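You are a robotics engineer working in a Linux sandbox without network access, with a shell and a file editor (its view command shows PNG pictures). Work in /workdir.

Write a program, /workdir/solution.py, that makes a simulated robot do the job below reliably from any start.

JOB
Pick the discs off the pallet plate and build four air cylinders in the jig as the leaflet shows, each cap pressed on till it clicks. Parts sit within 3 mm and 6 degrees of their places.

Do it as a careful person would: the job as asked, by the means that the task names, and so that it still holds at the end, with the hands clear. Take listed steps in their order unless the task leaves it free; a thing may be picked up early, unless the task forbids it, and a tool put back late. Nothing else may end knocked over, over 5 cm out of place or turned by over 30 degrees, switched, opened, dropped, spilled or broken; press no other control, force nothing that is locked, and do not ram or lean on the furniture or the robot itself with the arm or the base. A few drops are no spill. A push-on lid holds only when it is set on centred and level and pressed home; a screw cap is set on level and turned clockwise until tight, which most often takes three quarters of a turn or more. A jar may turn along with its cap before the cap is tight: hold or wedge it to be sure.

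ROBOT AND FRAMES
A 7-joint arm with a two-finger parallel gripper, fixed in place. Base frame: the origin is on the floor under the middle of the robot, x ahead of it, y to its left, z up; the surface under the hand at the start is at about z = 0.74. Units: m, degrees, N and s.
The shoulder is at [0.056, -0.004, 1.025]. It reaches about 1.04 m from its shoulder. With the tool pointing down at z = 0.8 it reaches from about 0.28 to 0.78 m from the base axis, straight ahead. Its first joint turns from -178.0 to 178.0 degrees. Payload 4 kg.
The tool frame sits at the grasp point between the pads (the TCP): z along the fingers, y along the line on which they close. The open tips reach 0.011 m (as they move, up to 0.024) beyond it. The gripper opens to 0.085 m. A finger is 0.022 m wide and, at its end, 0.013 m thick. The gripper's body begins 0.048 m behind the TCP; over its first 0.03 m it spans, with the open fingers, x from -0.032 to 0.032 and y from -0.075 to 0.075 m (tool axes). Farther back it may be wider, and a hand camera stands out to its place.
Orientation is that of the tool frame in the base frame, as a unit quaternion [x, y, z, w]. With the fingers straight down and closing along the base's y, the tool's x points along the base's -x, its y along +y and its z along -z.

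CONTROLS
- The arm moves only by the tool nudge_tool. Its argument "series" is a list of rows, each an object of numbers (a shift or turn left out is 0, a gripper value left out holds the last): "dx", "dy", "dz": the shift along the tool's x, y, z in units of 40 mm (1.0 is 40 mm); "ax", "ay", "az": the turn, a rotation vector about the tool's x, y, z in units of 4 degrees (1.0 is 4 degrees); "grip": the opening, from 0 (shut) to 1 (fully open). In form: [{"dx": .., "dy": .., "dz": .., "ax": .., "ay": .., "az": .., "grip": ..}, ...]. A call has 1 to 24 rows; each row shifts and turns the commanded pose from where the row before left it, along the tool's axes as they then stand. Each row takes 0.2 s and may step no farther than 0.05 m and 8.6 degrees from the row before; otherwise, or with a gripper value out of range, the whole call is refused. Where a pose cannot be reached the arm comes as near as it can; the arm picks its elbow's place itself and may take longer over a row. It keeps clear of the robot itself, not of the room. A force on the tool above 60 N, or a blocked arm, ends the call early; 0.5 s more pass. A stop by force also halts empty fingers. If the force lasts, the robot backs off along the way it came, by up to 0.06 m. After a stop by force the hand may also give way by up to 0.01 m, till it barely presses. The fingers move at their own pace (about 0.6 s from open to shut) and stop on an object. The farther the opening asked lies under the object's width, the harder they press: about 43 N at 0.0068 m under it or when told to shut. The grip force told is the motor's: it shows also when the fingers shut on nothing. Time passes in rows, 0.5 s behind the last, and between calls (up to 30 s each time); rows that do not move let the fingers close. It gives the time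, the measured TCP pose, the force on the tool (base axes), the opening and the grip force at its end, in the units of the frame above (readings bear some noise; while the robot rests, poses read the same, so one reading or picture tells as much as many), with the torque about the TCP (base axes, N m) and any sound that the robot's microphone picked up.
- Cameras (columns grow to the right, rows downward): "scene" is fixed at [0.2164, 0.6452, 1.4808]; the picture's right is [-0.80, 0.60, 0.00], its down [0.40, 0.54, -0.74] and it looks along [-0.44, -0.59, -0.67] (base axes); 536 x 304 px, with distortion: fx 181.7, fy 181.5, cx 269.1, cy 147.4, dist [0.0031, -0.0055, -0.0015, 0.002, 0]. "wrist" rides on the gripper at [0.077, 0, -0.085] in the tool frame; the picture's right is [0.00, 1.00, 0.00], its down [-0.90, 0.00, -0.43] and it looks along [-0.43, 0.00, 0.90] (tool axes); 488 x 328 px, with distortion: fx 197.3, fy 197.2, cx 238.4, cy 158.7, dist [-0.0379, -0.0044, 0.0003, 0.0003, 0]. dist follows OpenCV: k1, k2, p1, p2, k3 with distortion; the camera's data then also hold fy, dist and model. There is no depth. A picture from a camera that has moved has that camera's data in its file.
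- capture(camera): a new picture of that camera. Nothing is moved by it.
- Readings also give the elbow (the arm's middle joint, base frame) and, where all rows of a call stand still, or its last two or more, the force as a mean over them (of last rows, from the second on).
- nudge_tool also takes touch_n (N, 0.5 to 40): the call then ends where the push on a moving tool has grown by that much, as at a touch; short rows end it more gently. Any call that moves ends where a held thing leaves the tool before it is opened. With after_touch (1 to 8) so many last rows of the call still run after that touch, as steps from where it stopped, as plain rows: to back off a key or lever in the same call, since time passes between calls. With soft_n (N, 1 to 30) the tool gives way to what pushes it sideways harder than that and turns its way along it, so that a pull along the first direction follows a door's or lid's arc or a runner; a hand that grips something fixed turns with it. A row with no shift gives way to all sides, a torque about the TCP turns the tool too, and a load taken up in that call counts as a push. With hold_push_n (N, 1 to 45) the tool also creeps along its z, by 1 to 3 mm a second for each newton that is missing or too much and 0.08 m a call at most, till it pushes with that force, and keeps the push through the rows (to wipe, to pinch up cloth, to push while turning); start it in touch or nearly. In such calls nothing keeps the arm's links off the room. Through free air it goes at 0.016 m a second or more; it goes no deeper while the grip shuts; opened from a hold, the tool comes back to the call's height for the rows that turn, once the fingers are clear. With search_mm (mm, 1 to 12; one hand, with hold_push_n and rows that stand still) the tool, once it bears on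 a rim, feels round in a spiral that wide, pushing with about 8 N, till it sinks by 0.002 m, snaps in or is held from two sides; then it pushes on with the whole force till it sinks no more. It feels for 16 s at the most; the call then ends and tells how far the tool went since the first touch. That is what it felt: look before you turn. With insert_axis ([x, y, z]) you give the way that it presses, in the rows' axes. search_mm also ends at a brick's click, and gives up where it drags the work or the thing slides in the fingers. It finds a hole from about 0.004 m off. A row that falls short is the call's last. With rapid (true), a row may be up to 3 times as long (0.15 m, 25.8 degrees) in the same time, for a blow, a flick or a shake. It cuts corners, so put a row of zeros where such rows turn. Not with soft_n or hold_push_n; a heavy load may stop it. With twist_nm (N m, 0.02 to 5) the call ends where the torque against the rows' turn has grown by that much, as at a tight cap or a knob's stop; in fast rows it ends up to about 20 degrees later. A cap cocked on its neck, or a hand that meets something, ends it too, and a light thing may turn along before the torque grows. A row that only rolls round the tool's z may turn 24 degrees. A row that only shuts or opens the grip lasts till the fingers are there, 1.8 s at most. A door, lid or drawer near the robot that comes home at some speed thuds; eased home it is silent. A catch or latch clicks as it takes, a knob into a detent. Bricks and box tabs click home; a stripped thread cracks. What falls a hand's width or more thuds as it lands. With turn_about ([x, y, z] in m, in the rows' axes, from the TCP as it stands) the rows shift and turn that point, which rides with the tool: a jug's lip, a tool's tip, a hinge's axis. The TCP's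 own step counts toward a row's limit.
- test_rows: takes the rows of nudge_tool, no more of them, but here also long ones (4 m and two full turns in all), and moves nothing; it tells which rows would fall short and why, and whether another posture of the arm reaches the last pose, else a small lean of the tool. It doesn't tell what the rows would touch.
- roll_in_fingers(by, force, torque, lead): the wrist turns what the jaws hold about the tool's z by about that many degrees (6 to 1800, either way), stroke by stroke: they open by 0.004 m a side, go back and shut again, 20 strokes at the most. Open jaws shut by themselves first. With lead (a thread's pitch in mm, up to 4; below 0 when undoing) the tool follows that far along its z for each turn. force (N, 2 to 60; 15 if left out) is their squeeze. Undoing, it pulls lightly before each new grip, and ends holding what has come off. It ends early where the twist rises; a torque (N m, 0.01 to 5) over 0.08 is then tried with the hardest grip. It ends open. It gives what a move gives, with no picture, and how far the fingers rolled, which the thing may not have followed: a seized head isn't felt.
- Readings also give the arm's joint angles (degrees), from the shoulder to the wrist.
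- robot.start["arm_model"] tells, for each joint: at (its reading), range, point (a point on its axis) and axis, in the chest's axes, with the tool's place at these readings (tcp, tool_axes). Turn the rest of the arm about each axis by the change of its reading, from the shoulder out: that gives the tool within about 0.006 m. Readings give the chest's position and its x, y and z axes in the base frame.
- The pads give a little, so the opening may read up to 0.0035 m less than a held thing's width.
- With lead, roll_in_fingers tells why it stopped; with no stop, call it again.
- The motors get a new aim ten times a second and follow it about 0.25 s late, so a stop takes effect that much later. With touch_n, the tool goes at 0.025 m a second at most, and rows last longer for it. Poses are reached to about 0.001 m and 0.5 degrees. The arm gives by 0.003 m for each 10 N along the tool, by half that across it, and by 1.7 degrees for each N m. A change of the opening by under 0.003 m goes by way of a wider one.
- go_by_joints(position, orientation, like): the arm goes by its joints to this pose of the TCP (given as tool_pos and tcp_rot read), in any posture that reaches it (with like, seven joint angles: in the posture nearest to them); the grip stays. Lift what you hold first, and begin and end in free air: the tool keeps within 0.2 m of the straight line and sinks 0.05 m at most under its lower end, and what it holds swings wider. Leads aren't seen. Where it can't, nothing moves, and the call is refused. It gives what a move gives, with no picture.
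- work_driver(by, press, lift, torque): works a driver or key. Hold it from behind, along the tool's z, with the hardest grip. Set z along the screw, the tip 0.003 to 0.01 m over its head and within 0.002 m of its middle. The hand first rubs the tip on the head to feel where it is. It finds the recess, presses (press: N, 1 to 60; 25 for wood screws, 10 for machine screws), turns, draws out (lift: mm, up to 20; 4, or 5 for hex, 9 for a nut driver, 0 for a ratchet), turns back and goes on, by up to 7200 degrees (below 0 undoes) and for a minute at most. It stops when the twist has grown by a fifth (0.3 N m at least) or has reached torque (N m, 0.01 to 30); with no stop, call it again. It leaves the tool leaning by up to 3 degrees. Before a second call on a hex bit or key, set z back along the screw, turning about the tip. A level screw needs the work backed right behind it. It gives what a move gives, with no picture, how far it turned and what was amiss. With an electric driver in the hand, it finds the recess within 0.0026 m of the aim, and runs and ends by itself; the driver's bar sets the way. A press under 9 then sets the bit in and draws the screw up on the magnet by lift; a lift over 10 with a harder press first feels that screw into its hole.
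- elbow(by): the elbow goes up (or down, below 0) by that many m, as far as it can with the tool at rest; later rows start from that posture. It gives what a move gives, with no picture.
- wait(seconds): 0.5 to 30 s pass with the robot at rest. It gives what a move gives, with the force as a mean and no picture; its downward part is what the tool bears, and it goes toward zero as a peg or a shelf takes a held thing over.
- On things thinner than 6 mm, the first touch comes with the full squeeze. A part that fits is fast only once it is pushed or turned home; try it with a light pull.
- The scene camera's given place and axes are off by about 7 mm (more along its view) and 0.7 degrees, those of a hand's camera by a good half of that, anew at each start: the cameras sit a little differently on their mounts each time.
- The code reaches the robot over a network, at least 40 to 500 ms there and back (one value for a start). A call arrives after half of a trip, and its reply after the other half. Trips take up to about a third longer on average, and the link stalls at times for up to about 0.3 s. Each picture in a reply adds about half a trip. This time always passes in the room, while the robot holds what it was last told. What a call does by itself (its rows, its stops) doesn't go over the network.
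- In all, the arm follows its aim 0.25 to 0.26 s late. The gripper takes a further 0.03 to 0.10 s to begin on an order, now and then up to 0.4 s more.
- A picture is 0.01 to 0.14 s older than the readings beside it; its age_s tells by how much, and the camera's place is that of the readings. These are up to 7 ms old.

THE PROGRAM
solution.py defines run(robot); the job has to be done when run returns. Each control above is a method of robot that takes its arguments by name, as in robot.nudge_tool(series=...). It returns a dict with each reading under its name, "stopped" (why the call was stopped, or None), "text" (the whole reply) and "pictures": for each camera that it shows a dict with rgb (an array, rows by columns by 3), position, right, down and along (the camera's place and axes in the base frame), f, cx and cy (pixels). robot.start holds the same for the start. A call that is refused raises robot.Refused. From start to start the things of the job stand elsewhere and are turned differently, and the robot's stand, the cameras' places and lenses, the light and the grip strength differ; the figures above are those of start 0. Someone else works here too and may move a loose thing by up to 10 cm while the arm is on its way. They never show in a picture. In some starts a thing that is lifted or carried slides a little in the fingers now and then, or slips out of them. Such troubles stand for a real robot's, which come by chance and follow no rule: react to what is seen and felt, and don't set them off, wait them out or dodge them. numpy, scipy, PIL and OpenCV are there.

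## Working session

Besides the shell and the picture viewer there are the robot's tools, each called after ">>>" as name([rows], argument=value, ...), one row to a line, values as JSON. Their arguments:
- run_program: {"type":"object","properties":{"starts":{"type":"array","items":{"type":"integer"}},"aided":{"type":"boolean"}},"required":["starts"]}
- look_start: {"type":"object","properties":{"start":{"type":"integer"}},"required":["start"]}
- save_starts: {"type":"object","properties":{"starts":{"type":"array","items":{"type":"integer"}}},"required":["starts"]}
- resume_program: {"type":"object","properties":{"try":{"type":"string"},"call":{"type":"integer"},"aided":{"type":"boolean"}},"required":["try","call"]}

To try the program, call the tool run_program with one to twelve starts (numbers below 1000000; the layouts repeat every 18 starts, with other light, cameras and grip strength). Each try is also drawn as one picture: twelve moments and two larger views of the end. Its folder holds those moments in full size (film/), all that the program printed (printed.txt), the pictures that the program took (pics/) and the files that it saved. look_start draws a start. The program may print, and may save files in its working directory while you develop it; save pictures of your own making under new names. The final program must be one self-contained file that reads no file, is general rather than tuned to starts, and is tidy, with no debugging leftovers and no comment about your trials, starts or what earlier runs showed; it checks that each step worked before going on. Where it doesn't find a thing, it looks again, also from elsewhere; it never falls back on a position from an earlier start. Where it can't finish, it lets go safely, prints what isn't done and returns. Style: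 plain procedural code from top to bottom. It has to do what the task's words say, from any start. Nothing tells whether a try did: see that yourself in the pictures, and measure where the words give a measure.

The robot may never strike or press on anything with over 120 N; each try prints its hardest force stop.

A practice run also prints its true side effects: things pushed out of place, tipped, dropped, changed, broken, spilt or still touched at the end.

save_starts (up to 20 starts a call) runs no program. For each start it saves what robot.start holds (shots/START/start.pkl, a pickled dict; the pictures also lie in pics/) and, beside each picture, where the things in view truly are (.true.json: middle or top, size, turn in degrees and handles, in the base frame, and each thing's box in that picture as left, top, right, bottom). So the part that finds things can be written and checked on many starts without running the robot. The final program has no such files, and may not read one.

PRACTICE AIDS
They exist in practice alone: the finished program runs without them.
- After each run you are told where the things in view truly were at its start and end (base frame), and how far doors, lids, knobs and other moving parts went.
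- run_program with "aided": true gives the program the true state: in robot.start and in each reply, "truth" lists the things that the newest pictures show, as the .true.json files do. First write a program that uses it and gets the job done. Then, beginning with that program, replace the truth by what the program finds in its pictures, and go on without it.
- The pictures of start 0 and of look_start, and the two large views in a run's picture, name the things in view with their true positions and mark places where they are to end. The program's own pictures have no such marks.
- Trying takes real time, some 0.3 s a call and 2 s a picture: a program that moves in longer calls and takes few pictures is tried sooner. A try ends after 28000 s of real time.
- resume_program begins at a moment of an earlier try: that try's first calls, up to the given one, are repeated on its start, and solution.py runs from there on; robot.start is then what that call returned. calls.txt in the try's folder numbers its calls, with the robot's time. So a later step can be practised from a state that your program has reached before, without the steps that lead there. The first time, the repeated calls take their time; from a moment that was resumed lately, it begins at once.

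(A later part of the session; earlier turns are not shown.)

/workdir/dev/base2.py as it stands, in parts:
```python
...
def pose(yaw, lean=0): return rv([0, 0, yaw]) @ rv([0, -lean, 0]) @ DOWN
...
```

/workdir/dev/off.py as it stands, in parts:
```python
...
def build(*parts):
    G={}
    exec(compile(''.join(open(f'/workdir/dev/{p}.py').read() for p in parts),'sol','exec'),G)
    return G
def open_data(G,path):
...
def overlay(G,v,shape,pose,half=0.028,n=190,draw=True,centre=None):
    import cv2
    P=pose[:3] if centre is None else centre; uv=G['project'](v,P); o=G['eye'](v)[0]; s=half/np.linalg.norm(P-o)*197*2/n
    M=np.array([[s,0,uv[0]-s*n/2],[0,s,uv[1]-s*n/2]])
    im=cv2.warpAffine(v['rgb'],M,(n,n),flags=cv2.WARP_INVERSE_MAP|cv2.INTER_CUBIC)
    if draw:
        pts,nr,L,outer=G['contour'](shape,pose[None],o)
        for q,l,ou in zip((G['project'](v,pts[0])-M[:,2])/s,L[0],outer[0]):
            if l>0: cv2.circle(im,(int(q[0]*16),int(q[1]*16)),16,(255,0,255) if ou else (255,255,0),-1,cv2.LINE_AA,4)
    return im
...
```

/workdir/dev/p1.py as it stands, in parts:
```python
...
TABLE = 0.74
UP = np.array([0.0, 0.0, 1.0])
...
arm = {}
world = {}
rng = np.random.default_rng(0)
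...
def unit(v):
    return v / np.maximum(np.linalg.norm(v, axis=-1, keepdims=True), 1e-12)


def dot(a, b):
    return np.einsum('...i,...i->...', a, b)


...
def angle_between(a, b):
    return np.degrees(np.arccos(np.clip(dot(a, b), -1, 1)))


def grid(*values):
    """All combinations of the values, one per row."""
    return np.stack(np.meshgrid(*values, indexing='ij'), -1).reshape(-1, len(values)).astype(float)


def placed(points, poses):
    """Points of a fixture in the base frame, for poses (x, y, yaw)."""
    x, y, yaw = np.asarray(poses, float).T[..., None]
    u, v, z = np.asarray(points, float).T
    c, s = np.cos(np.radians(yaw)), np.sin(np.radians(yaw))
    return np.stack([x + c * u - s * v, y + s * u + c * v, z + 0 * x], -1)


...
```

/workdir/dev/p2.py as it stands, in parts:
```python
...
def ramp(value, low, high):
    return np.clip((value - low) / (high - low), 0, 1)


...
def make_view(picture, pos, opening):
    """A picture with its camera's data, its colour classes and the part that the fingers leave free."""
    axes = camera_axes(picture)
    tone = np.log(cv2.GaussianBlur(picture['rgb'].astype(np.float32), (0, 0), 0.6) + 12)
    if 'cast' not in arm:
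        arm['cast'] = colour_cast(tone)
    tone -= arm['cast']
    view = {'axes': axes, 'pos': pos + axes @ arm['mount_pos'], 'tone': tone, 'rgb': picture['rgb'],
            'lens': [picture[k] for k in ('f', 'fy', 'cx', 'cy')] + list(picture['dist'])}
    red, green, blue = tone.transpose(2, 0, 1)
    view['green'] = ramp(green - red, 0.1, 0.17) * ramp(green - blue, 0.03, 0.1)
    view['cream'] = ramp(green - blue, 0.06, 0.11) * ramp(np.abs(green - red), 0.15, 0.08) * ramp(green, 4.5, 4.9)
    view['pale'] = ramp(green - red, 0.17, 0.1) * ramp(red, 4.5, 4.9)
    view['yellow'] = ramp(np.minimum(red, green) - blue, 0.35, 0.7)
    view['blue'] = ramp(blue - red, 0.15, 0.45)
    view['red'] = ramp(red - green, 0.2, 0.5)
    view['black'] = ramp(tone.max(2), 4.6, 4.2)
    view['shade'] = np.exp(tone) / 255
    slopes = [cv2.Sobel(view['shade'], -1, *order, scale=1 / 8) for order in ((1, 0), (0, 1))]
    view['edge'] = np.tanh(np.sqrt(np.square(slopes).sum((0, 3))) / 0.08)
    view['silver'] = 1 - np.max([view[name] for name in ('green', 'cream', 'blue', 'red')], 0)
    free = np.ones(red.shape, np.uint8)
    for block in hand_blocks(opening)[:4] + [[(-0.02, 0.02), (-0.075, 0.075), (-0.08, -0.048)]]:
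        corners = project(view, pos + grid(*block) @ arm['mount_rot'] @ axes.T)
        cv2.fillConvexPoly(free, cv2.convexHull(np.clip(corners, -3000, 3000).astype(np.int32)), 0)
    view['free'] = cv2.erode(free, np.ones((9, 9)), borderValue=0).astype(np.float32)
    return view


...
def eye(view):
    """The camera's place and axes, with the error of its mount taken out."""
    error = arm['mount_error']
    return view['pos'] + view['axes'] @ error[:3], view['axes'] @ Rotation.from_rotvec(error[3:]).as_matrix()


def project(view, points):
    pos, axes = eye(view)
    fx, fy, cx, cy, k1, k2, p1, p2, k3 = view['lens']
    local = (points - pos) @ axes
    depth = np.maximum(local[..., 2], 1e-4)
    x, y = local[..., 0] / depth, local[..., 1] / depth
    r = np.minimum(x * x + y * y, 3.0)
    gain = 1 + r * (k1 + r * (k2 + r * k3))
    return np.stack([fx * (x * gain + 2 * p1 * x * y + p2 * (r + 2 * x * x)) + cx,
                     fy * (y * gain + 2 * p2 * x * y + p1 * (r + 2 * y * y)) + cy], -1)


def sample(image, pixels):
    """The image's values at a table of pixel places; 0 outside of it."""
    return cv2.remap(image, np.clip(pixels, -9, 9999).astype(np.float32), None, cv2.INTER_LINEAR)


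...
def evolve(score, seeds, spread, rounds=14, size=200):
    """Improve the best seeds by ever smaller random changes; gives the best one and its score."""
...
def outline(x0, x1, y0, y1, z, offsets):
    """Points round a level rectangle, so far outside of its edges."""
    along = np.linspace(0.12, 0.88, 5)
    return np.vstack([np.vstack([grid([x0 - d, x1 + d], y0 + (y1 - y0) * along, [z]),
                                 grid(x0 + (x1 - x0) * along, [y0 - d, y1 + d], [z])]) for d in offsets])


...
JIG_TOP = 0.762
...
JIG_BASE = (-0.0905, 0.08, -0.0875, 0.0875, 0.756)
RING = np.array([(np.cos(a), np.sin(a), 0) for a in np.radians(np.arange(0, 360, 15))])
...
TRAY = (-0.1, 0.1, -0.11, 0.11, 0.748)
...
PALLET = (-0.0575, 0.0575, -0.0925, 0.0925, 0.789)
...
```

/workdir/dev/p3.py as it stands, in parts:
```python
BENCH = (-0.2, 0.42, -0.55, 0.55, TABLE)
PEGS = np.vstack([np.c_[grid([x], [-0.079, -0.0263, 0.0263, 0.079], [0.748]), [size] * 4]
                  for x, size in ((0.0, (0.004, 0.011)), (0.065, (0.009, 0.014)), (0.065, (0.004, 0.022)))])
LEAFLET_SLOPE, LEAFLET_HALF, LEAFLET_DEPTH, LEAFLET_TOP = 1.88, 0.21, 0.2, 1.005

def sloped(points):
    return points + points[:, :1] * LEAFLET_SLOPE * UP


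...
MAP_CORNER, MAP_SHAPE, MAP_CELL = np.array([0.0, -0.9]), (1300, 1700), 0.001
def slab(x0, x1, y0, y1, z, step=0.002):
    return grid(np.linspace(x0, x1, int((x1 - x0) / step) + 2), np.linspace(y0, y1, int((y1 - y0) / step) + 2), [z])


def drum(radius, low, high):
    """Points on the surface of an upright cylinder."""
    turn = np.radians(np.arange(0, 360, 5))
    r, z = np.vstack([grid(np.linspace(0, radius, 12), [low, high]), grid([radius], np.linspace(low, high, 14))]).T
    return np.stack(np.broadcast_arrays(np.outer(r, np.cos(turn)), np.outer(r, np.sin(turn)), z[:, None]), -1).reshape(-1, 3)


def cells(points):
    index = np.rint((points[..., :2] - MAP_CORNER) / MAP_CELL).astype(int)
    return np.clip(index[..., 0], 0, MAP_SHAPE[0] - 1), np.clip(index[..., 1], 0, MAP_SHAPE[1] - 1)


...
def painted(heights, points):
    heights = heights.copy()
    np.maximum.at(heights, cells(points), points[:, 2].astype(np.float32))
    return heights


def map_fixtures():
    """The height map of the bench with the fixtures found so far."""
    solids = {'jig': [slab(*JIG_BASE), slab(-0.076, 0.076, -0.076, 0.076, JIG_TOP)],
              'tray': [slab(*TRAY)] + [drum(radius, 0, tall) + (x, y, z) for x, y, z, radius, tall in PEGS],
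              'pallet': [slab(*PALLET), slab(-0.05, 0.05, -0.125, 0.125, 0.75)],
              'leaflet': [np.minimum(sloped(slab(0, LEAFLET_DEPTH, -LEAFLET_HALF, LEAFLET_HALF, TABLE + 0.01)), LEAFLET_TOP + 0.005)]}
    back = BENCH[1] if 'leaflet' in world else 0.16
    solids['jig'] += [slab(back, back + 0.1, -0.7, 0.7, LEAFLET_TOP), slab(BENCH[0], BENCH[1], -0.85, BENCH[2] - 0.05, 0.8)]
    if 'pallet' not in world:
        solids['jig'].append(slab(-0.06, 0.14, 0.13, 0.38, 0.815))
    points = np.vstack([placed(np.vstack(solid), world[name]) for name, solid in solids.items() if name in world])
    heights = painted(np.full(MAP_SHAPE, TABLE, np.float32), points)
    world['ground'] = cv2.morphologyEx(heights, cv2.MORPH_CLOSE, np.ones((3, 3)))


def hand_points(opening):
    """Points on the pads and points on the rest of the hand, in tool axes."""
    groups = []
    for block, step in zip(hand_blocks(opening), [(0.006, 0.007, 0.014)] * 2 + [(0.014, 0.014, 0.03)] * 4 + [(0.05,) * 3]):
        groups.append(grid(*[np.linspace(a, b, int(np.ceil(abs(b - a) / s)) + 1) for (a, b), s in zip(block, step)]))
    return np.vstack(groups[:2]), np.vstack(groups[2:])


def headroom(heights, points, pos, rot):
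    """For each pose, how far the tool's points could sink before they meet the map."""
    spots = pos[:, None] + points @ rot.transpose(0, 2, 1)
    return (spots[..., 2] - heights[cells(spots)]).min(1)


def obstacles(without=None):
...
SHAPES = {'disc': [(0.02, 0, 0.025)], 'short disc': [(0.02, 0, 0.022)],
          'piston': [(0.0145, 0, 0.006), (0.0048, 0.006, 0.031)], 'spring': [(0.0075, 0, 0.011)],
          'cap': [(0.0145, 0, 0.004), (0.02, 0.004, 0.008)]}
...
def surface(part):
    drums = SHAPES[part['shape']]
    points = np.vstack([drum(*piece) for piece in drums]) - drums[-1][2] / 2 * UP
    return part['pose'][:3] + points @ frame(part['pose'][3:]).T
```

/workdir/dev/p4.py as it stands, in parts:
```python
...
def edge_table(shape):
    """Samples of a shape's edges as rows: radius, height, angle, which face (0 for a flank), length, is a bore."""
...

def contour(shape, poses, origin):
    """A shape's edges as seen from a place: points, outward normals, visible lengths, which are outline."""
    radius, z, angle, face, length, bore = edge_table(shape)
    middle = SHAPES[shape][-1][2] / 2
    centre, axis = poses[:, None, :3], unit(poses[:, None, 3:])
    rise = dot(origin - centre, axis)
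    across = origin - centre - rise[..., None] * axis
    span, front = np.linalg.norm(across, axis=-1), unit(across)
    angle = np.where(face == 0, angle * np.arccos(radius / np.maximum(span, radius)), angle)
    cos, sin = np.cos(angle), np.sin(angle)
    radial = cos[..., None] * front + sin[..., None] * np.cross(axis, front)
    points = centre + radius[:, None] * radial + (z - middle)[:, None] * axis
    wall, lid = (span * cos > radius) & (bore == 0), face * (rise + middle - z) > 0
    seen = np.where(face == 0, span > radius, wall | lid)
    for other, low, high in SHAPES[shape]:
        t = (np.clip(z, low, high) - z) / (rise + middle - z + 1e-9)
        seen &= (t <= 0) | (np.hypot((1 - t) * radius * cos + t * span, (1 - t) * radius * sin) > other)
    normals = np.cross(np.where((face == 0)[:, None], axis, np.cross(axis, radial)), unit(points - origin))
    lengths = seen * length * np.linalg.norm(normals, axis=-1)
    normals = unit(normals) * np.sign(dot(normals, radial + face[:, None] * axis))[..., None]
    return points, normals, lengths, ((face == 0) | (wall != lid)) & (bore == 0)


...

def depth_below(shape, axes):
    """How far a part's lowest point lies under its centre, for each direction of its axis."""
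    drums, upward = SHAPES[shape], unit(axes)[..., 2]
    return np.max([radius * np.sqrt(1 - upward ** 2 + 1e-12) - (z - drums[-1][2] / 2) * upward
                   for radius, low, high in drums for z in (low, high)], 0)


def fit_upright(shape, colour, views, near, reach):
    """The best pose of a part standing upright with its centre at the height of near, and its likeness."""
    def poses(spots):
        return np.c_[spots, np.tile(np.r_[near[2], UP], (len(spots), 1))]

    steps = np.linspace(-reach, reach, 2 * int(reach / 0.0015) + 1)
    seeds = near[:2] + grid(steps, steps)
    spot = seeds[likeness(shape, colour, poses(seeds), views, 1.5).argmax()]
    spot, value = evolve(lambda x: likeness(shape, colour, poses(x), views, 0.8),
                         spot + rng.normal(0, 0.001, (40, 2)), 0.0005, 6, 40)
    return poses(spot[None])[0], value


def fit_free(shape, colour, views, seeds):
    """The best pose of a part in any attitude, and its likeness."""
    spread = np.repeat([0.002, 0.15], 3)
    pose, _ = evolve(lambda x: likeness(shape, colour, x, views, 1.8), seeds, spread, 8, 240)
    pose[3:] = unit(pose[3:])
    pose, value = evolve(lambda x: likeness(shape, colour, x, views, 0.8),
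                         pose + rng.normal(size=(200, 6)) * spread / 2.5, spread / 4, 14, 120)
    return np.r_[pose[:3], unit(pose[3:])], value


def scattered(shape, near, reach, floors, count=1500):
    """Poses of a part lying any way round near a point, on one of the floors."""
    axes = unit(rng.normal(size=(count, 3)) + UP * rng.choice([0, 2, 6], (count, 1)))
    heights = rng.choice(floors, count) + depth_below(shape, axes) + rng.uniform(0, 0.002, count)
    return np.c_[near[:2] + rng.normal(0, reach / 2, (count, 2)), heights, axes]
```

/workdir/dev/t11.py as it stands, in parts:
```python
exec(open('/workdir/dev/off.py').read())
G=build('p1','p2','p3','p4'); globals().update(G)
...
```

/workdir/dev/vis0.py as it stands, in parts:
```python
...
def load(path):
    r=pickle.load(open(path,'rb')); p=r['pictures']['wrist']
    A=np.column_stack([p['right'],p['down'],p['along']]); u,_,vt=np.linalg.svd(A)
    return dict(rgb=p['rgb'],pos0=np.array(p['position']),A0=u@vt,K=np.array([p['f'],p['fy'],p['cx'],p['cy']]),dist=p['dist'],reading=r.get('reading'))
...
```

```bash
cd /workdir && python3 - <<'EOF'
s=open('dev/p4.py').read()
a=s.index("def contour("); b=s.index("def depth_below")
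s=s[:a]+'''EDGES = {shape: edge_table(shape).astype(np.float32) for shape in SHAPES}


def contour(shape, poses, origin, step):
    """A shape's edges as seen from a place: points just inside and outside, visible lengths, which are outline."""
    radius, z, angle, face, length, bore = EDGES[shape]
    middle = SHAPES[shape][-1][2] / 2
    axis, to_eye = unit(poses[:, 3:]), origin - poses[:, :3]
    front = unit(to_eye - dot(to_eye, axis)[:, None] * axis)
    basis = np.stack([front, np.cross(axis, front), axis], 1).astype(np.float32)
    span, rise = (dot(to_eye, way)[:, None].astype(np.float32) for way in (front, axis))
    flank, above = face == 0, rise + middle - z
    angle = np.where(flank, angle * np.arccos(radius / np.maximum(span, radius)), angle)
    cos, sin = np.cos(angle), np.sin(angle)
    lean = span * cos - radius
    wall, lid = (lean > 0) & (bore == 0), face * above > 0
    seen = np.where(flank, span > radius, wall | lid)
    for other, low, high in SHAPES[shape]:
        t = (np.clip(z, low, high) - z) / (above + 1e-9)
        seen &= (t <= 0) | (np.hypot((1 - t) * radius * cos + t * span, (1 - t) * radius * sin) > other)
    size = np.where(flank, span, np.hypot(above, lean)) + 1e-9
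    sign = np.sign(above - face * lean)
    outward, upward = np.where(flank, 1, sign * above / size), np.where(flank, 0, -sign * lean / size)
    inside, outside = (np.stack([(radius + d * outward) * cos, (radius + d * outward) * sin, z - middle + d * upward], -1)
                       @ basis + poses[:, None, :3].astype(np.float32) for d in (-step, step))
    return inside, outside, seen * length * size / np.hypot(span, rise), (flank | (wall != lid)) & (bore == 0)


def likeness(shape, colour, poses, views, width):
    """How well the views show a part's edges, and its colour inside of them, at each pose."""
    total, weight = 0, 1e-9
    for view in views:
        origin = eye(view)[0]
        step = float(width * np.linalg.norm(poses[0, :3] - origin) / view['lens'][0])
        inside, outside, lengths, outer = contour(shape, poses, origin, step)
        inside, outside = project(view, inside), project(view, outside)
        inner, around = sample(view['shade'], inside), sample(view['shade'], outside)
        contrast = np.sqrt(dot(inner - around, inner - around))
        value = (contrast / (contrast + 0.04 + 0.09 * (inner + around)[..., 1]) - 0.25
                 + 0.5 * outer * (sample(view[colour], inside) - sample(view[colour], outside)))
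        free = sample(view['free'], outside)
        total, weight = total + (lengths * free * value).sum(1), weight + max(free.mean(), 0.3)
    return total / weight / (4 * np.pi * max(SHAPES[shape])[0])


'''+s[b:]
s+='''

def uncovered(view, solids):
    """The part of a view that neither the fingers nor the solids cover."""
    mask = view['free'].copy()
    size = np.array(mask.shape[::-1])
    for points in solids:
        pixels = project(view, points)
        pixels = pixels[(np.abs(pixels - size / 2) < 0.7 * size).all(1)]
        if len(pixels) > 2:
            cv2.fillConvexPoly(mask, cv2.convexHull(np.rint(pixels).astype(np.int32)), 0)
    return cv2.erode(mask, np.ones((3, 3)))


def stains(views, colour, solids, region, radius):
    """Places in a region of the bench at which the views agree on a colour that the solids don't explain."""
    (x0, y0), (x1, y1) = region
    xs, ys = np.arange(x0, x1, 0.002), np.arange(y0, y1, 0.002)
    points = grid(xs, ys, [0]).reshape(len(xs), len(ys), 3)
    points[..., 2] = world['floor'][cells(points)] + 0.005
    votes, seen, most = 0, 0, 1e-6
    for view in views:
        pixels = project(view, points.astype(np.float32))
        weight = np.linalg.norm(points - view['pos'], axis=-1) ** -3
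        mask = weight * sample(uncovered(view, solids), pixels)
        votes, seen = votes + mask * sample(view[colour], pixels), seen + mask
        most = most + weight * sample(view['free'], pixels)
    votes, seen = (cv2.GaussianBlur(layer / most, (0, 0), radius / 0.004) for layer in (votes, seen))
    share = votes / (seen + 0.1) * on_bench(points)
    size = 2 * int(radius / 0.002) + 1
    peaks = (share > 0.3) & (share == cv2.dilate(share, np.ones((size, size))))
    world['dbg'] = share
    return points[peaks][np.argsort(-share[peaks])]


def on_bench(points, margin=0.006):
    x, y, yaw = world['jig']
    local = (points - [x, y, 0]) @ Rotation.from_rotvec(yaw * UP, degrees=True).as_matrix()
    return ((local[..., :2] > np.add(BENCH[0:3:2], margin)) & (local[..., :2] < np.subtract(BENCH[1:4:2], margin))).all(-1)
'''
open('dev/p4.py','w').write(s)
s=open('dev/p2.py').read()
s=s.replace("""    fx, fy, cx, cy, k1, k2, p1, p2, k3 = view['lens']
    local = (points - pos) @ axes
""","""    fx, fy, cx, cy, k1, k2, p1, p2, k3 = view['lens']
    local = (points - pos.astype(points.dtype)) @ axes.astype(points.dtype)
""")
s=s.replace("""'lens': [picture[k] for k in ('f', 'fy', 'cx', 'cy')] + list(picture['dist'])}""","""'lens': np.r_[[picture[k] for k in ('f', 'fy', 'cx', 'cy')], picture['dist']].tolist()}""")
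s=s.replace("view['silver'] = 1 - np.max([view[name] for name in ('green', 'cream', 'blue', 'red')], 0)","view['grey'] = 1 - np.max([view[name] for name in ('green', 'cream', 'blue', 'red')], 0)\n    view['odd'] = np.maximum(view['grey'], ramp(view['edge'], 0.4, 0.9))")
open('dev/p2.py','w').write(s)
s=open('dev/p3.py').read()
a=s.index("def map_fixtures"); b=s.index("def hand_points")
s=s[:a]+'''def map_fixtures():
    """Height maps of the bench with the fixtures found so far, and the fixtures as convex pieces."""
    pieces = {'jig': [slab(*JIG_BASE), slab(-0.076, 0.076, -0.076, 0.076, JIG_TOP)],
              'tray': [slab(*TRAY)] + [drum(radius, 0, tall) + (x, y, z) for x, y, z, radius, tall in PEGS]
              + [slab(*mark, TRAY[4]) for mark in TRAY_MARKS],
              'pallet': [slab(*PALLET), slab(-0.05, 0.05, -0.125, 0.125, 0.748)],
              'leaflet': [np.minimum(sloped(slab(0, LEAFLET_DEPTH, -LEAFLET_HALF, LEAFLET_HALF, TABLE + 0.01)), LEAFLET_TOP)]}
    pieces = {name: [placed(piece, world[name]) for piece in group] for name, group in pieces.items() if name in world}
    limits = [slab(BENCH[1] if 'leaflet' in world else 0.16, 0.6, -0.7, 0.7, LEAFLET_TOP),
              slab(BENCH[0], BENCH[1], -0.85, BENCH[2] - 0.05, 0.8)]
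    if 'pallet' not in world:
        limits.append(slab(-0.06, 0.14, 0.13, 0.38, 0.815))
    plates = pieces['jig'] + pieces.get('tray', [])[:1] + pieces.get('pallet', [])
    everything = sum(pieces.values(), [placed(np.vstack(limits), world['jig'])])
    for name, group in (('floor', plates), ('ground', everything)):
        heights = painted(np.full(MAP_SHAPE, TABLE, np.float32), np.vstack(group))
        world[name] = cv2.morphologyEx(heights, cv2.MORPH_CLOSE, np.ones((3, 3)))
    world['pieces'] = {name: [footed(piece) for piece in group[name == 'tray':]] for name, group in pieces.items()}


def footed(points):
    """A few of a piece's points, and the same ones down on what it stands on."""
    rim = points[cv2.convexHull(points[:, :2].astype(np.float32), returnPoints=False)[:, 0]]
    points = np.vstack([rim, points[::1 + len(points) // 500]])
    foot = TRAY[4] if np.ptp(points[:, :2], axis=0).max() < 0.08 else TABLE
    return np.vstack([points, points * [1, 1, 0] + foot * UP])


'''+s[b:]
s=s.replace("LEAFLET_SLOPE,","TRAY_MARKS = ([(x - 0.005, x + 0.005, -0.026, 0.026) for x in (-0.088, -0.021, 0.032)]\n              + [(x - 0.003, x + 0.003, y - 0.003, y + 0.003) for x in (-0.092, 0.092) for y in (-0.102, 0.102)])\nLEAFLET_SLOPE,",1)
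open('dev/p3.py','w').write(s)
s=open('dev/off.py').read()
s=s.replace("pts,nr,L,outer=G['contour'](shape,pose[None],o)","pts,nr,L,outer=G['contour'](shape,pose[None],o,0.0)").replace("'silver'","'grey'")
open('dev/off.py','w').write(s)
EOF
cat > dev/t12.py <<'EOF'
exec(open('/workdir/dev/off.py').read())
G=build('p1','p2','p3','p4'); globals().update(G)
cache=pickle.load(open('dev/cache.pkl','rb')); I=[]
for p in list(cache)[:6]:
    d=open_data(G,p); arm['mount_error']=cache[p][0]; world.update(cache[p][1]); map_fixtures(); J=world['jig']
    V=d['survey']+d['cal']; R=(J[:2]+[-.2,-.55],J[:2]+[.42,.4]); t=time.time()
    H=stains(V,'odd',sum(world['pieces'].values(),[]),R,0.008); print(len(H),time.time()-t)
    im=cv2.cvtColor((world['dbg']*255).astype(np.uint8),cv2.COLOR_GRAY2BGR)
    for h in H: cv2.circle(im,tuple(((h[:2]-R[0])/.002).astype(int)[::-1].tolist()),1,(0,0,255),-1)
    for T in d['truth']:
        if T['name']=='return spring': cv2.circle(im,tuple(((T['centre'][:2]-R[0])/.002).astype(int)[::-1].tolist()),9,(0,255,0),1)
    I.append(im[:305,:470])
cv2.imwrite('v/x.png',np.vstack([np.hstack(I[:3]),np.hstack(I[3:])]))
EOF
python3 dev/t12.py
```

```text
52 0.7567307949066162
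54 1.1487796306610107
61 1.3902266025543213
56 2.178842306137085
49 1.0557854175567627
51 0.7341392040252686
```

View /workdir/v/x.png

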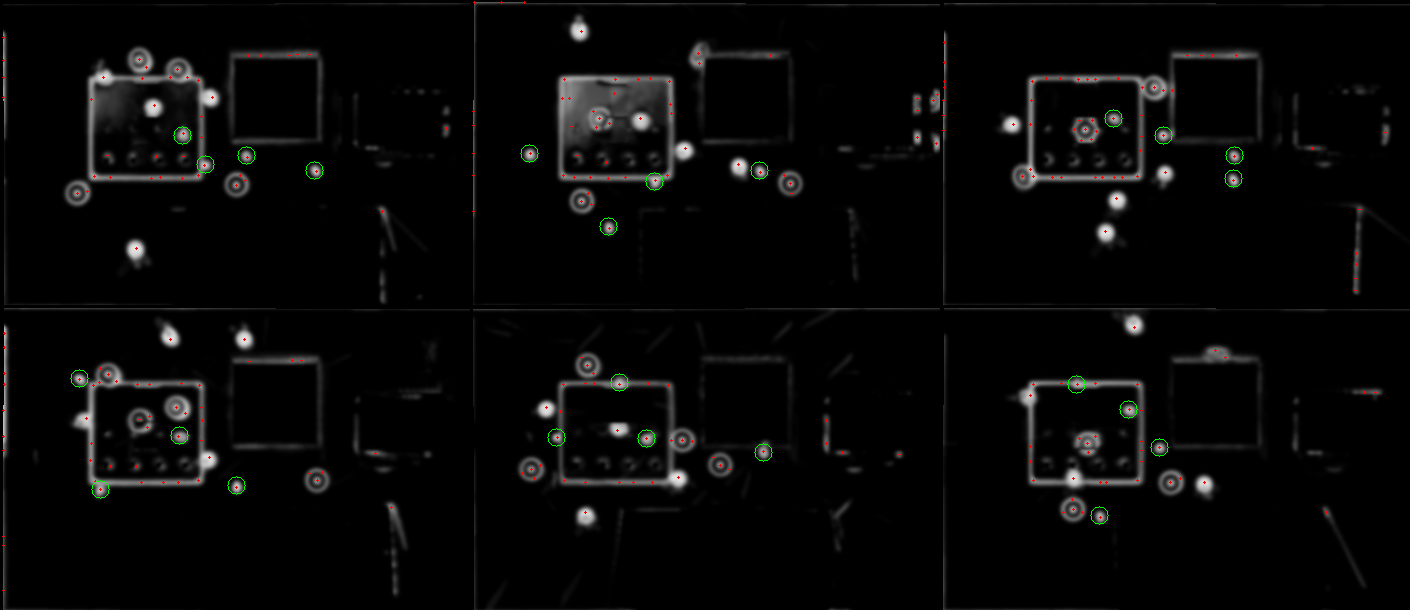

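```bash
cd /workdir && python3 - <<'EOF'
s=open('dev/p2.py').read()
s=s.replace("view['odd'] = np.maximum(view['grey'], ramp(view['edge'], 0.4, 0.9))","""corners = np.sqrt(np.abs(cv2.cornerMinEigenVal(green.copy(), 5)))
    view['odd'] = np.maximum(view['grey'] * ramp(picture['rgb'].max(2), 252, 240), ramp(corners, 0.02, 0.06)).astype(np.float32)""")
open('dev/p2.py','w').write(s)
s=open('dev/p3.py').read()
s=s.replace("'pallet': [slab(*PALLET), slab(-0.05, 0.05, -0.125, 0.125, 0.748)]","'pallet': [slab(*PALLET), slab(-0.06, 0.06, -0.125, 0.125, 0.748)]")
open('dev/p3.py','w').write(s)
s=open('dev/p4.py').read()
a=s.index("def fit_upright("); b=s.index("def uncovered(")
s=s[:a]+'''def fit_upright(shape, colour, views, near, reach):
    """The best pose of a part standing upright with its centre at the height of near, and its likeness."""
    def poses(spots):
        return np.c_[spots, np.tile(np.r_[near[2], UP], (len(spots), 1))]

    steps = np.linspace(-reach, reach, 2 * int(reach / 0.0015) + 1)
    seeds = near[:2] + grid(steps, steps)
    spot = seeds[likeness(shape, colour, poses(seeds), views, 1.5).argmax()]
    spot, value = evolve(lambda x: likeness(shape, colour, poses(x), views, 0.8),
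                         spot + rng.normal(0, 0.001, (40, 2)), 0.0005, 6, 40)
    return poses(spot[None])[0], value


def fit_leaning(shape, colour, views, near, reach, floors):
    """The best pose of a part that rests in any attitude on one of the floors, and its likeness."""
    def score(poses, width):
        gaps = poses[:, 2] - depth_below(shape, poses[:, 3:]) - np.array(floors)[:, None]
        return (likeness(shape, colour, poses, views, width) + 20 * np.minimum(gaps.max(0), 0)
                - 20 * np.minimum(np.abs(gaps).min(0), 0.003))

    axes = unit(rng.normal(size=(1000, 3)) + UP * rng.choice([0, 2, 6], (1000, 1)))
    seeds = np.c_[near[:2] + rng.normal(0, reach / 2, (1000, 2)), rng.choice(floors, 1000) + depth_below(shape, axes), axes]
    spread = np.repeat([0.0015, 0.15], 3)
    pose, _ = evolve(lambda x: score(x, 1.6), seeds, spread, 8, 200)
    pose[3:] = unit(pose[3:])
    pose, value = evolve(lambda x: score(x, 0.8), pose + rng.normal(size=(160, 6)) * spread / 2, spread / 4, 12, 80)
    return np.r_[pose[:3], unit(pose[3:])], value


def best_views(views, point, count=4):
    """The nearest of the views in which nothing hides a point."""
    ranked = []
    for view in views:
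        ray = np.linspace(point + 0.02 * UP, view['pos'], 60)
        free = sample(view['free'], project(view, (point + 0.012 * RING)[None])).mean()
        if free > 0.7 and (ray[:, 2] > world['floor'][cells(ray)]).all() and (ray[8:, 2] > world['ground'][cells(ray[8:])]).all():
            ranked.append((np.linalg.norm(point - view['pos']) / free, len(ranked), view))
    return [view for _, _, view in sorted(ranked)[:count]]


def fit_part(shape, colour, views, near, reach):
    """A part of that shape near a point: upright, unless leaning fits clearly better."""
    floors = np.unique(world['floor'][cells(near + np.vstack([0.022 * RING, 0.008 * RING]))]).astype(float)
    half = SHAPES[shape][-1][2] / 2
    pose, value = max((fit_upright(shape, colour, views, np.r_[near[:2], floor + half], reach) for floor in floors),
                      key=lambda fit: fit[1])
    other, better = fit_leaning(shape, colour, views, near, reach, floors)
    dbg = value, better, angle_between(other[3:], UP)
    if shape == 'spring' and other[5] < 0:
        other[3:] *= -1
    if better > value + 0.04 and (angle_between(other[3:], UP) > 3 or better > value + 0.1):
        pose, value = other, better
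    return {'shape': shape, 'colour': colour, 'pose': pose, 'likeness': value, 'dbg': dbg}


'''+s[b:]
open('dev/p4.py','w').write(s)
EOF
cat > dev/t13.py <<'EOF'
exec(open('/workdir/dev/off.py').read())
G=build('p1','p2','p3','p4'); globals().update(G)
cache=pickle.load(open('dev/cache.pkl','rb')); I=[]
for p in list(cache)[int(sys.argv[1]):int(sys.argv[2])]:
    d=open_data(G,p); arm['mount_error']=cache[p][0]; world.update(cache[p][1]); map_fixtures(); J=world['jig']
    V=d['survey']+d['cal']; R=(J[:2]+[-.2,-.55],J[:2]+[.42,.4]); t=time.time(); P=world['pieces']
    TT=[x for x in d['truth'] if x['name'] in('rod piston','return spring','cylinder cap')]; TC=np.array([x['centre'] for x in TT])
    caps=[fit_part('cap','blue',best_views(V,h),h,0.008) for h in stains(V,'blue',P['leaflet'],R,0.02)]
    print(p,'caps',' '.join('%.2f(%.1f)'%(c['likeness'],np.linalg.norm(TC-c['pose'][:3],axis=1).min()*1e3) for c in caps))
    H=stains(V,'odd',sum(P.values(),[])+[surface(c)[::7] for c in caps],R,0.008); S=world['dbg']; o=[]
    for h in H:
        W=best_views(V,h)
        if not W: continue
        k=np.linalg.norm(TC[:,:2]-h[:2],axis=1); T=TT[k.argmin()]; nm=T['name'][:5]+str(T['tilt']) if k.min()<0.015 else '-'
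        f=[fit_part(s,'grey',W,h,0.008) for s in('piston','spring')]
        o.append('%s sh%.2f P%.2f S%.2f'%(nm,S[tuple(np.rint((h[:2]-R[0])/.002).astype(int))],f[0]['likeness'],f[1]['likeness']))
    print('  ',' | '.join(o),'%.0fs'%(time.time()-t))
EOF
python3 dev/t13.py 0 5 > v/a.txt & python3 dev/t13.py 5 9 > v/b.txt; wait; cat v/a.txt v/b.txt
```

```text
runs/013_start30/data.pkl caps 0.46(0.9) 0.48(1.5) 0.46(0.6) 0.47(1.1)
   retur0 sh0.87 P-0.01 S0.55 | retur0 sh0.85 P0.06 S0.36 | retur90 sh0.83 P0.13 S0.42 | rod p0 sh0.82 P0.49 S0.27 | rod p0 sh0.81 P0.41 S0.25 | retur0 sh0.80 P0.09 S0.53 | - sh0.74 P0.20 S0.21 | - sh0.70 P0.15 S0.31 | rod p0 sh0.67 P0.30 S0.24 | - sh0.62 P0.20 S0.25 | - sh0.53 P0.04 S0.21 | - sh0.53 P0.17 S0.31 | - sh0.52 P0.12 S0.13 | - sh0.45 P0.15 S0.21 | - sh0.44 P0.20 S0.29 | - sh0.36 P0.16 S0.25 | - sh0.33 P0.19 S0.20 | - sh0.31 P0.16 S0.29 | - sh0.31 P0.16 S0.31 | - sh0.30 P0.06 S0.16 87s
runs/013_start31/data.pkl caps 0.46(0.9) 0.46(1.0) 0.32(2.3) 0.39(1.3)
   retur0 sh0.88 P-0.01 S0.47 | retur0 sh0.85 P-0.01 S0.44 | retur35 sh0.84 P0.07 S0.37 | retur0 sh0.83 P0.05 S0.51 | rod p0 sh0.73 P0.45 S0.26 | rod p0 sh0.73 P0.49 S0.34 | rod p0 sh0.70 P0.44 S0.24 | rod p0 sh0.53 P0.30 S0.17 | - sh0.50 P0.26 S0.26 | - sh0.50 P0.07 S0.22 | - sh0.48 P0.17 S0.29 | - sh0.48 P0.31 S0.37 | - sh0.47 P0.17 S0.32 | - sh0.46 P0.48 S0.37 | - sh0.44 P0.23 S0.34 | - sh0.37 P0.04 S0.22 | - sh0.37 P0.02 S0.17 | - sh0.37 P0.10 S0.26 | cylin46 sh0.36 P0.15 S0.24 | - sh0.35 P0.11 S0.30 40s
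runs/014_start32/data.pkl caps 0.43(8.4) 0.25(5.1) 0.43(0.5) 0.44(2.5)
   retur0 sh0.82 P0.03 S0.49 | retur0 sh0.82 P0.07 S0.48 | retur0 sh0.81 P0.06 S0.46 | rod p0 sh0.81 P0.41 S0.24 | retur0 sh0.81 P0.02 S0.34 | rod p0 sh0.76 P0.43 S0.28 | - sh0.75 P0.17 S0.26 | - sh0.63 P0.18 S0.32 | - sh0.60 P0.07 S0.28 | rod p0 sh0.50 P0.44 S0.29 | rod p0 sh0.50 P0.44 S0.29 | - sh0.47 P0.05 S0.24 | - sh0.42 P0.08 S0.21 | - sh0.33 P0.11 S0.22 | - sh0.32 P0.16 S0.23 | - sh0.31 P-0.04 S0.10 | - sh0.31 P0.10 S0.14 | - sh0.30 P0.37 S0.16 29s
runs/014_start35/data.pkl caps 0.44(1.1) 0.44(2.2) 0.48(0.3) 0.43(0.7)
   retur0 sh0.87 P0.04 S0.37 | retur0 sh0.85 P0.05 S0.48 | retur90 sh0.85 P0.05 S0.33 | rod p0 sh0.84 P0.52 S0.43 | rod p0 sh0.80 P0.52 S0.46 | retur0 sh0.78 P0.08 S0.41 | rod p0 sh0.77 P0.44 S0.28 | rod p0 sh0.65 P0.52 S0.31 | rod p0 sh0.63 P0.26 S0.20 | - sh0.62 P0.26 S0.25 | - sh0.57 P0.26 S0.28 | rod p0 sh0.56 P0.24 S0.19 | - sh0.53 P0.09 S0.29 | - sh0.50 P0.12 S0.31 | - sh0.48 P0.09 S0.26 | rod p0 sh0.46 P0.52 S0.25 | - sh0.44 P0.22 S0.29 | - sh0.43 P0.10 S0.26 | - sh0.37 P0.19 S0.22 | - sh0.34 P0.24 S0.29 | - sh0.32 P0.15 S0.22 | - sh0.30 P0.10 S0.15 39s
runs/014_start38/data.pkl caps 0.46(0.6) 0.47(0.5) 0.49(0.4) 0.49(0.2)
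   retur0 sh0.86 P0.11 S0.45 | retur0 sh0.83 P0.04 S0.52 | retur0 sh0.81 P0.06 S0.39 | rod p0 sh0.81 P0.39 S0.23 | retur90 sh0.79 P0.04 S0.39 | rod p0 sh0.75 P0.44 S0.22 | rod p0 sh0.68 P0.45 S0.22 | - sh0.63 P0.46 S0.23 | rod p0 sh0.55 P0.30 S0.18 | - sh0.43 P0.05 S0.18 | - sh0.40 P0.11 S0.24 | - sh0.38 P0.21 S0.19 | - sh0.37 P-0.01 S0.13 | - sh0.37 P0.21 S0.28 | - sh0.36 P0.16 S0.22 | - sh0.36 P0.21 S0.27 | - sh0.36 P0.14 S0.21 | - sh0.34 P0.11 S0.19 | - sh0.32 P0.13 S0.21 | - sh0.32 P0.14 S0.22 | - sh0.31 P0.04 S0.21 | - sh0.30 P0.07 S0.20 | - sh0.30 P0.19 S0.28 | - sh0.30 P0.14 S0.23 32s
runs/014_start40/data.pkl caps 0.45(1.3) 0.45(0.8) 0.46(0.8) 0.34(2.3)
   rod p0 sh0.85 P0.48 S0.31 | retur0 sh0.85 P0.07 S0.34 | retur0 sh0.84 P-0.01 S0.46 | retur0 sh0.82 P0.07 S0.44 | retur0 sh0.82 P0.12 S0.46 | rod p0 sh0.74 P0.42 S0.26 | rod p0 sh0.67 P0.35 S0.22 | - sh0.63 P0.31 S0.19 | rod p26 sh0.58 P0.31 S0.23 | - sh0.51 P0.38 S0.21 | rod p0 sh0.49 P0.33 S0.17 | - sh0.44 P0.06 S0.21 | - sh0.44 P0.17 S0.25 | - sh0.41 P0.18 S0.25 | - sh0.40 P0.03 S0.24 | - sh0.39 P0.04 S0.20 | - sh0.34 P0.37 S0.39 | - sh0.31 P0.16 S0.28 | - sh0.31 P0.10 S0.18 85s
runs/014_start42/data.pkl caps 0.49(0.3) 0.50(0.4) 0.48(0.4) 0.40(0.5)
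   retur0 sh0.88 P-0.01 S0.46 | retur0 sh0.85 P-0.01 S0.51 | retur0 sh0.85 P-0.01 S0.45 | retur0 sh0.79 P-0.04 S0.37 | rod p0 sh0.75 P0.54 S0.29 | rod p0 sh0.70 P0.42 S0.34 | rod p0 sh0.69 P0.42 S0.27 | rod p0 sh0.64 P0.66 S0.35 | rod p0 sh0.63 P0.64 S0.40 | - sh0.54 P0.09 S0.16 | - sh0.54 P0.16 S0.30 | rod p0 sh0.50 P0.35 S0.28 | - sh0.46 P0.14 S0.30 | - sh0.43 P0.05 S0.18 | - sh0.43 P0.03 S0.14 | - sh0.43 P0.24 S0.34 | - sh0.40 P0.22 S0.26 | - sh0.39 P0.18 S0.26 | - sh0.39 P0.12 S0.32 | - sh0.38 P0.13 S0.29 | - sh0.38 P0.23 S0.26 | - sh0.38 P0.19 S0.26 | - sh0.32 P0.10 S0.21 | - sh0.32 P0.18 S0.21 | - sh0.31 P0.19 S0.34 | - sh0.30 P-0.03 S0.10 44s
runs/014_start44/data.pkl caps 0.40(2.4) 0.46(0.3) 0.53(0.5) 0.48(0.9)
   retur0 sh0.87 P-0.01 S0.46 | retur0 sh0.86 P0.04 S0.47 | retur0 sh0.86 P0.11 S0.49 | retur0 sh0.84 P-0.00 S0.47 | rod p0 sh0.83 P0.48 S0.27 | rod p0 sh0.80 P0.40 S0.25 | rod p0 sh0.63 P0.56 S0.38 | - sh0.62 P0.28 S0.34 | - sh0.58 P0.17 S0.34 | rod p0 sh0.58 P0.56 S0.38 | - sh0.57 P0.15 S0.32 | - sh0.56 P0.21 S0.30 | - sh0.55 P0.14 S0.30 | - sh0.49 P0.25 S0.32 | - sh0.47 P0.48 S0.26 | - sh0.45 P0.26 S0.29 | rod p0 sh0.44 P0.38 S0.16 | - sh0.40 P-0.04 S0.14 | - sh0.39 P0.03 S0.14 | rod p0 sh0.39 P0.41 S0.28 | - sh0.37 P0.28 S0.33 | - sh0.32 P0.25 S0.33 | - sh0.31 P0.19 S0.23 34s
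runs/014_start47/data.pkl caps 0.47(1.0) 0.44(0.4) 0.45(0.2) 0.42(3.8)
   retur0 sh0.87 P0.15 S0.47 | retur0 sh0.87 P0.09 S0.53 | retur0 sh0.87 P-0.02 S0.43 | retur0 sh0.84 P-0.01 S0.42 | rod p0 sh0.84 P0.48 S0.38 | rod p0 sh0.82 P0.57 S0.33 | rod p0 sh0.58 P0.29 S0.17 | - sh0.43 P0.06 S0.20 | - sh0.43 P0.16 S0.15 | - sh0.41 P0.02 S0.14 | - sh0.40 P0.04 S0.23 | rod p0 sh0.37 P0.34 S0.22 | rod p0 sh0.35 P0.37 S0.16 | - sh0.33 P0.23 S0.29 | - sh0.32 P0.03 S0.10 29s
```

```bash
cd /workdir && cat > dev/t14.py <<'EOF'
exec(open('/workdir/dev/off.py').read())
G=build('p1','p2','p3','p4'); globals().update(G)
cache=pickle.load(open('dev/cache.pkl','rb')); VV=[]
for p in list(cache)[:9:2]:
    d=open_data(G,p); arm['mount_error']=cache[p][0]; world.update(cache[p][1]); map_fixtures()
    V=d['survey']+[v for c in d['close'] for v in c['views']]
    Q=placed(PEGS[:8,:3],world['tray']); VV.append((cache[p][0],world['tray'],[[{k:v[k] for k in('axes','pos','lens','shade','free','grey','rgb')} for v in best_views(V,q,5)] for q in Q]))
def val(x,ped):
    x=np.array(x)/1000; SHAPES['t']=[(x[2],0,x[3]),(x[4],x[3],x[5])] if ped else [(x[2],0,x[3])]; EDGES['t']=edge_table('t').astype(np.float32); t=0
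    for e,T,W in VV:
        arm['mount_error']=e
        for k in range(4):
            q=placed([(x[0],x[1]*(k-1.5),0.748+SHAPES['t'][-1][2]/2)],T)[0]
            t+=likeness('t','grey',np.r_[q,UP][None],W[k+4*ped],0.8)[0]*x[2]
    return t
for ped,x in ((0,[0,52.6,4,11]),(1,[65,52.6,9,14,4,22])):
    x=list(map(float,x))
    for it in range(3):
        for i in range(len(x)):
            c=x[i]+np.array([-3,-2,-1,-.5,0,.5,1,2,3])*(0.3 if i in(1,2,4) else 1); x[i]=c[np.argmax([val(x[:i]+[u]+x[i+1:],ped) for u in c])]
    print(np.round(x,1))
EOF
python3 dev/t14.py
```

```text
[ 1.  52.   4.6  5. ]
[63.  52.   8.8 10.5  4.9 14. ]
```

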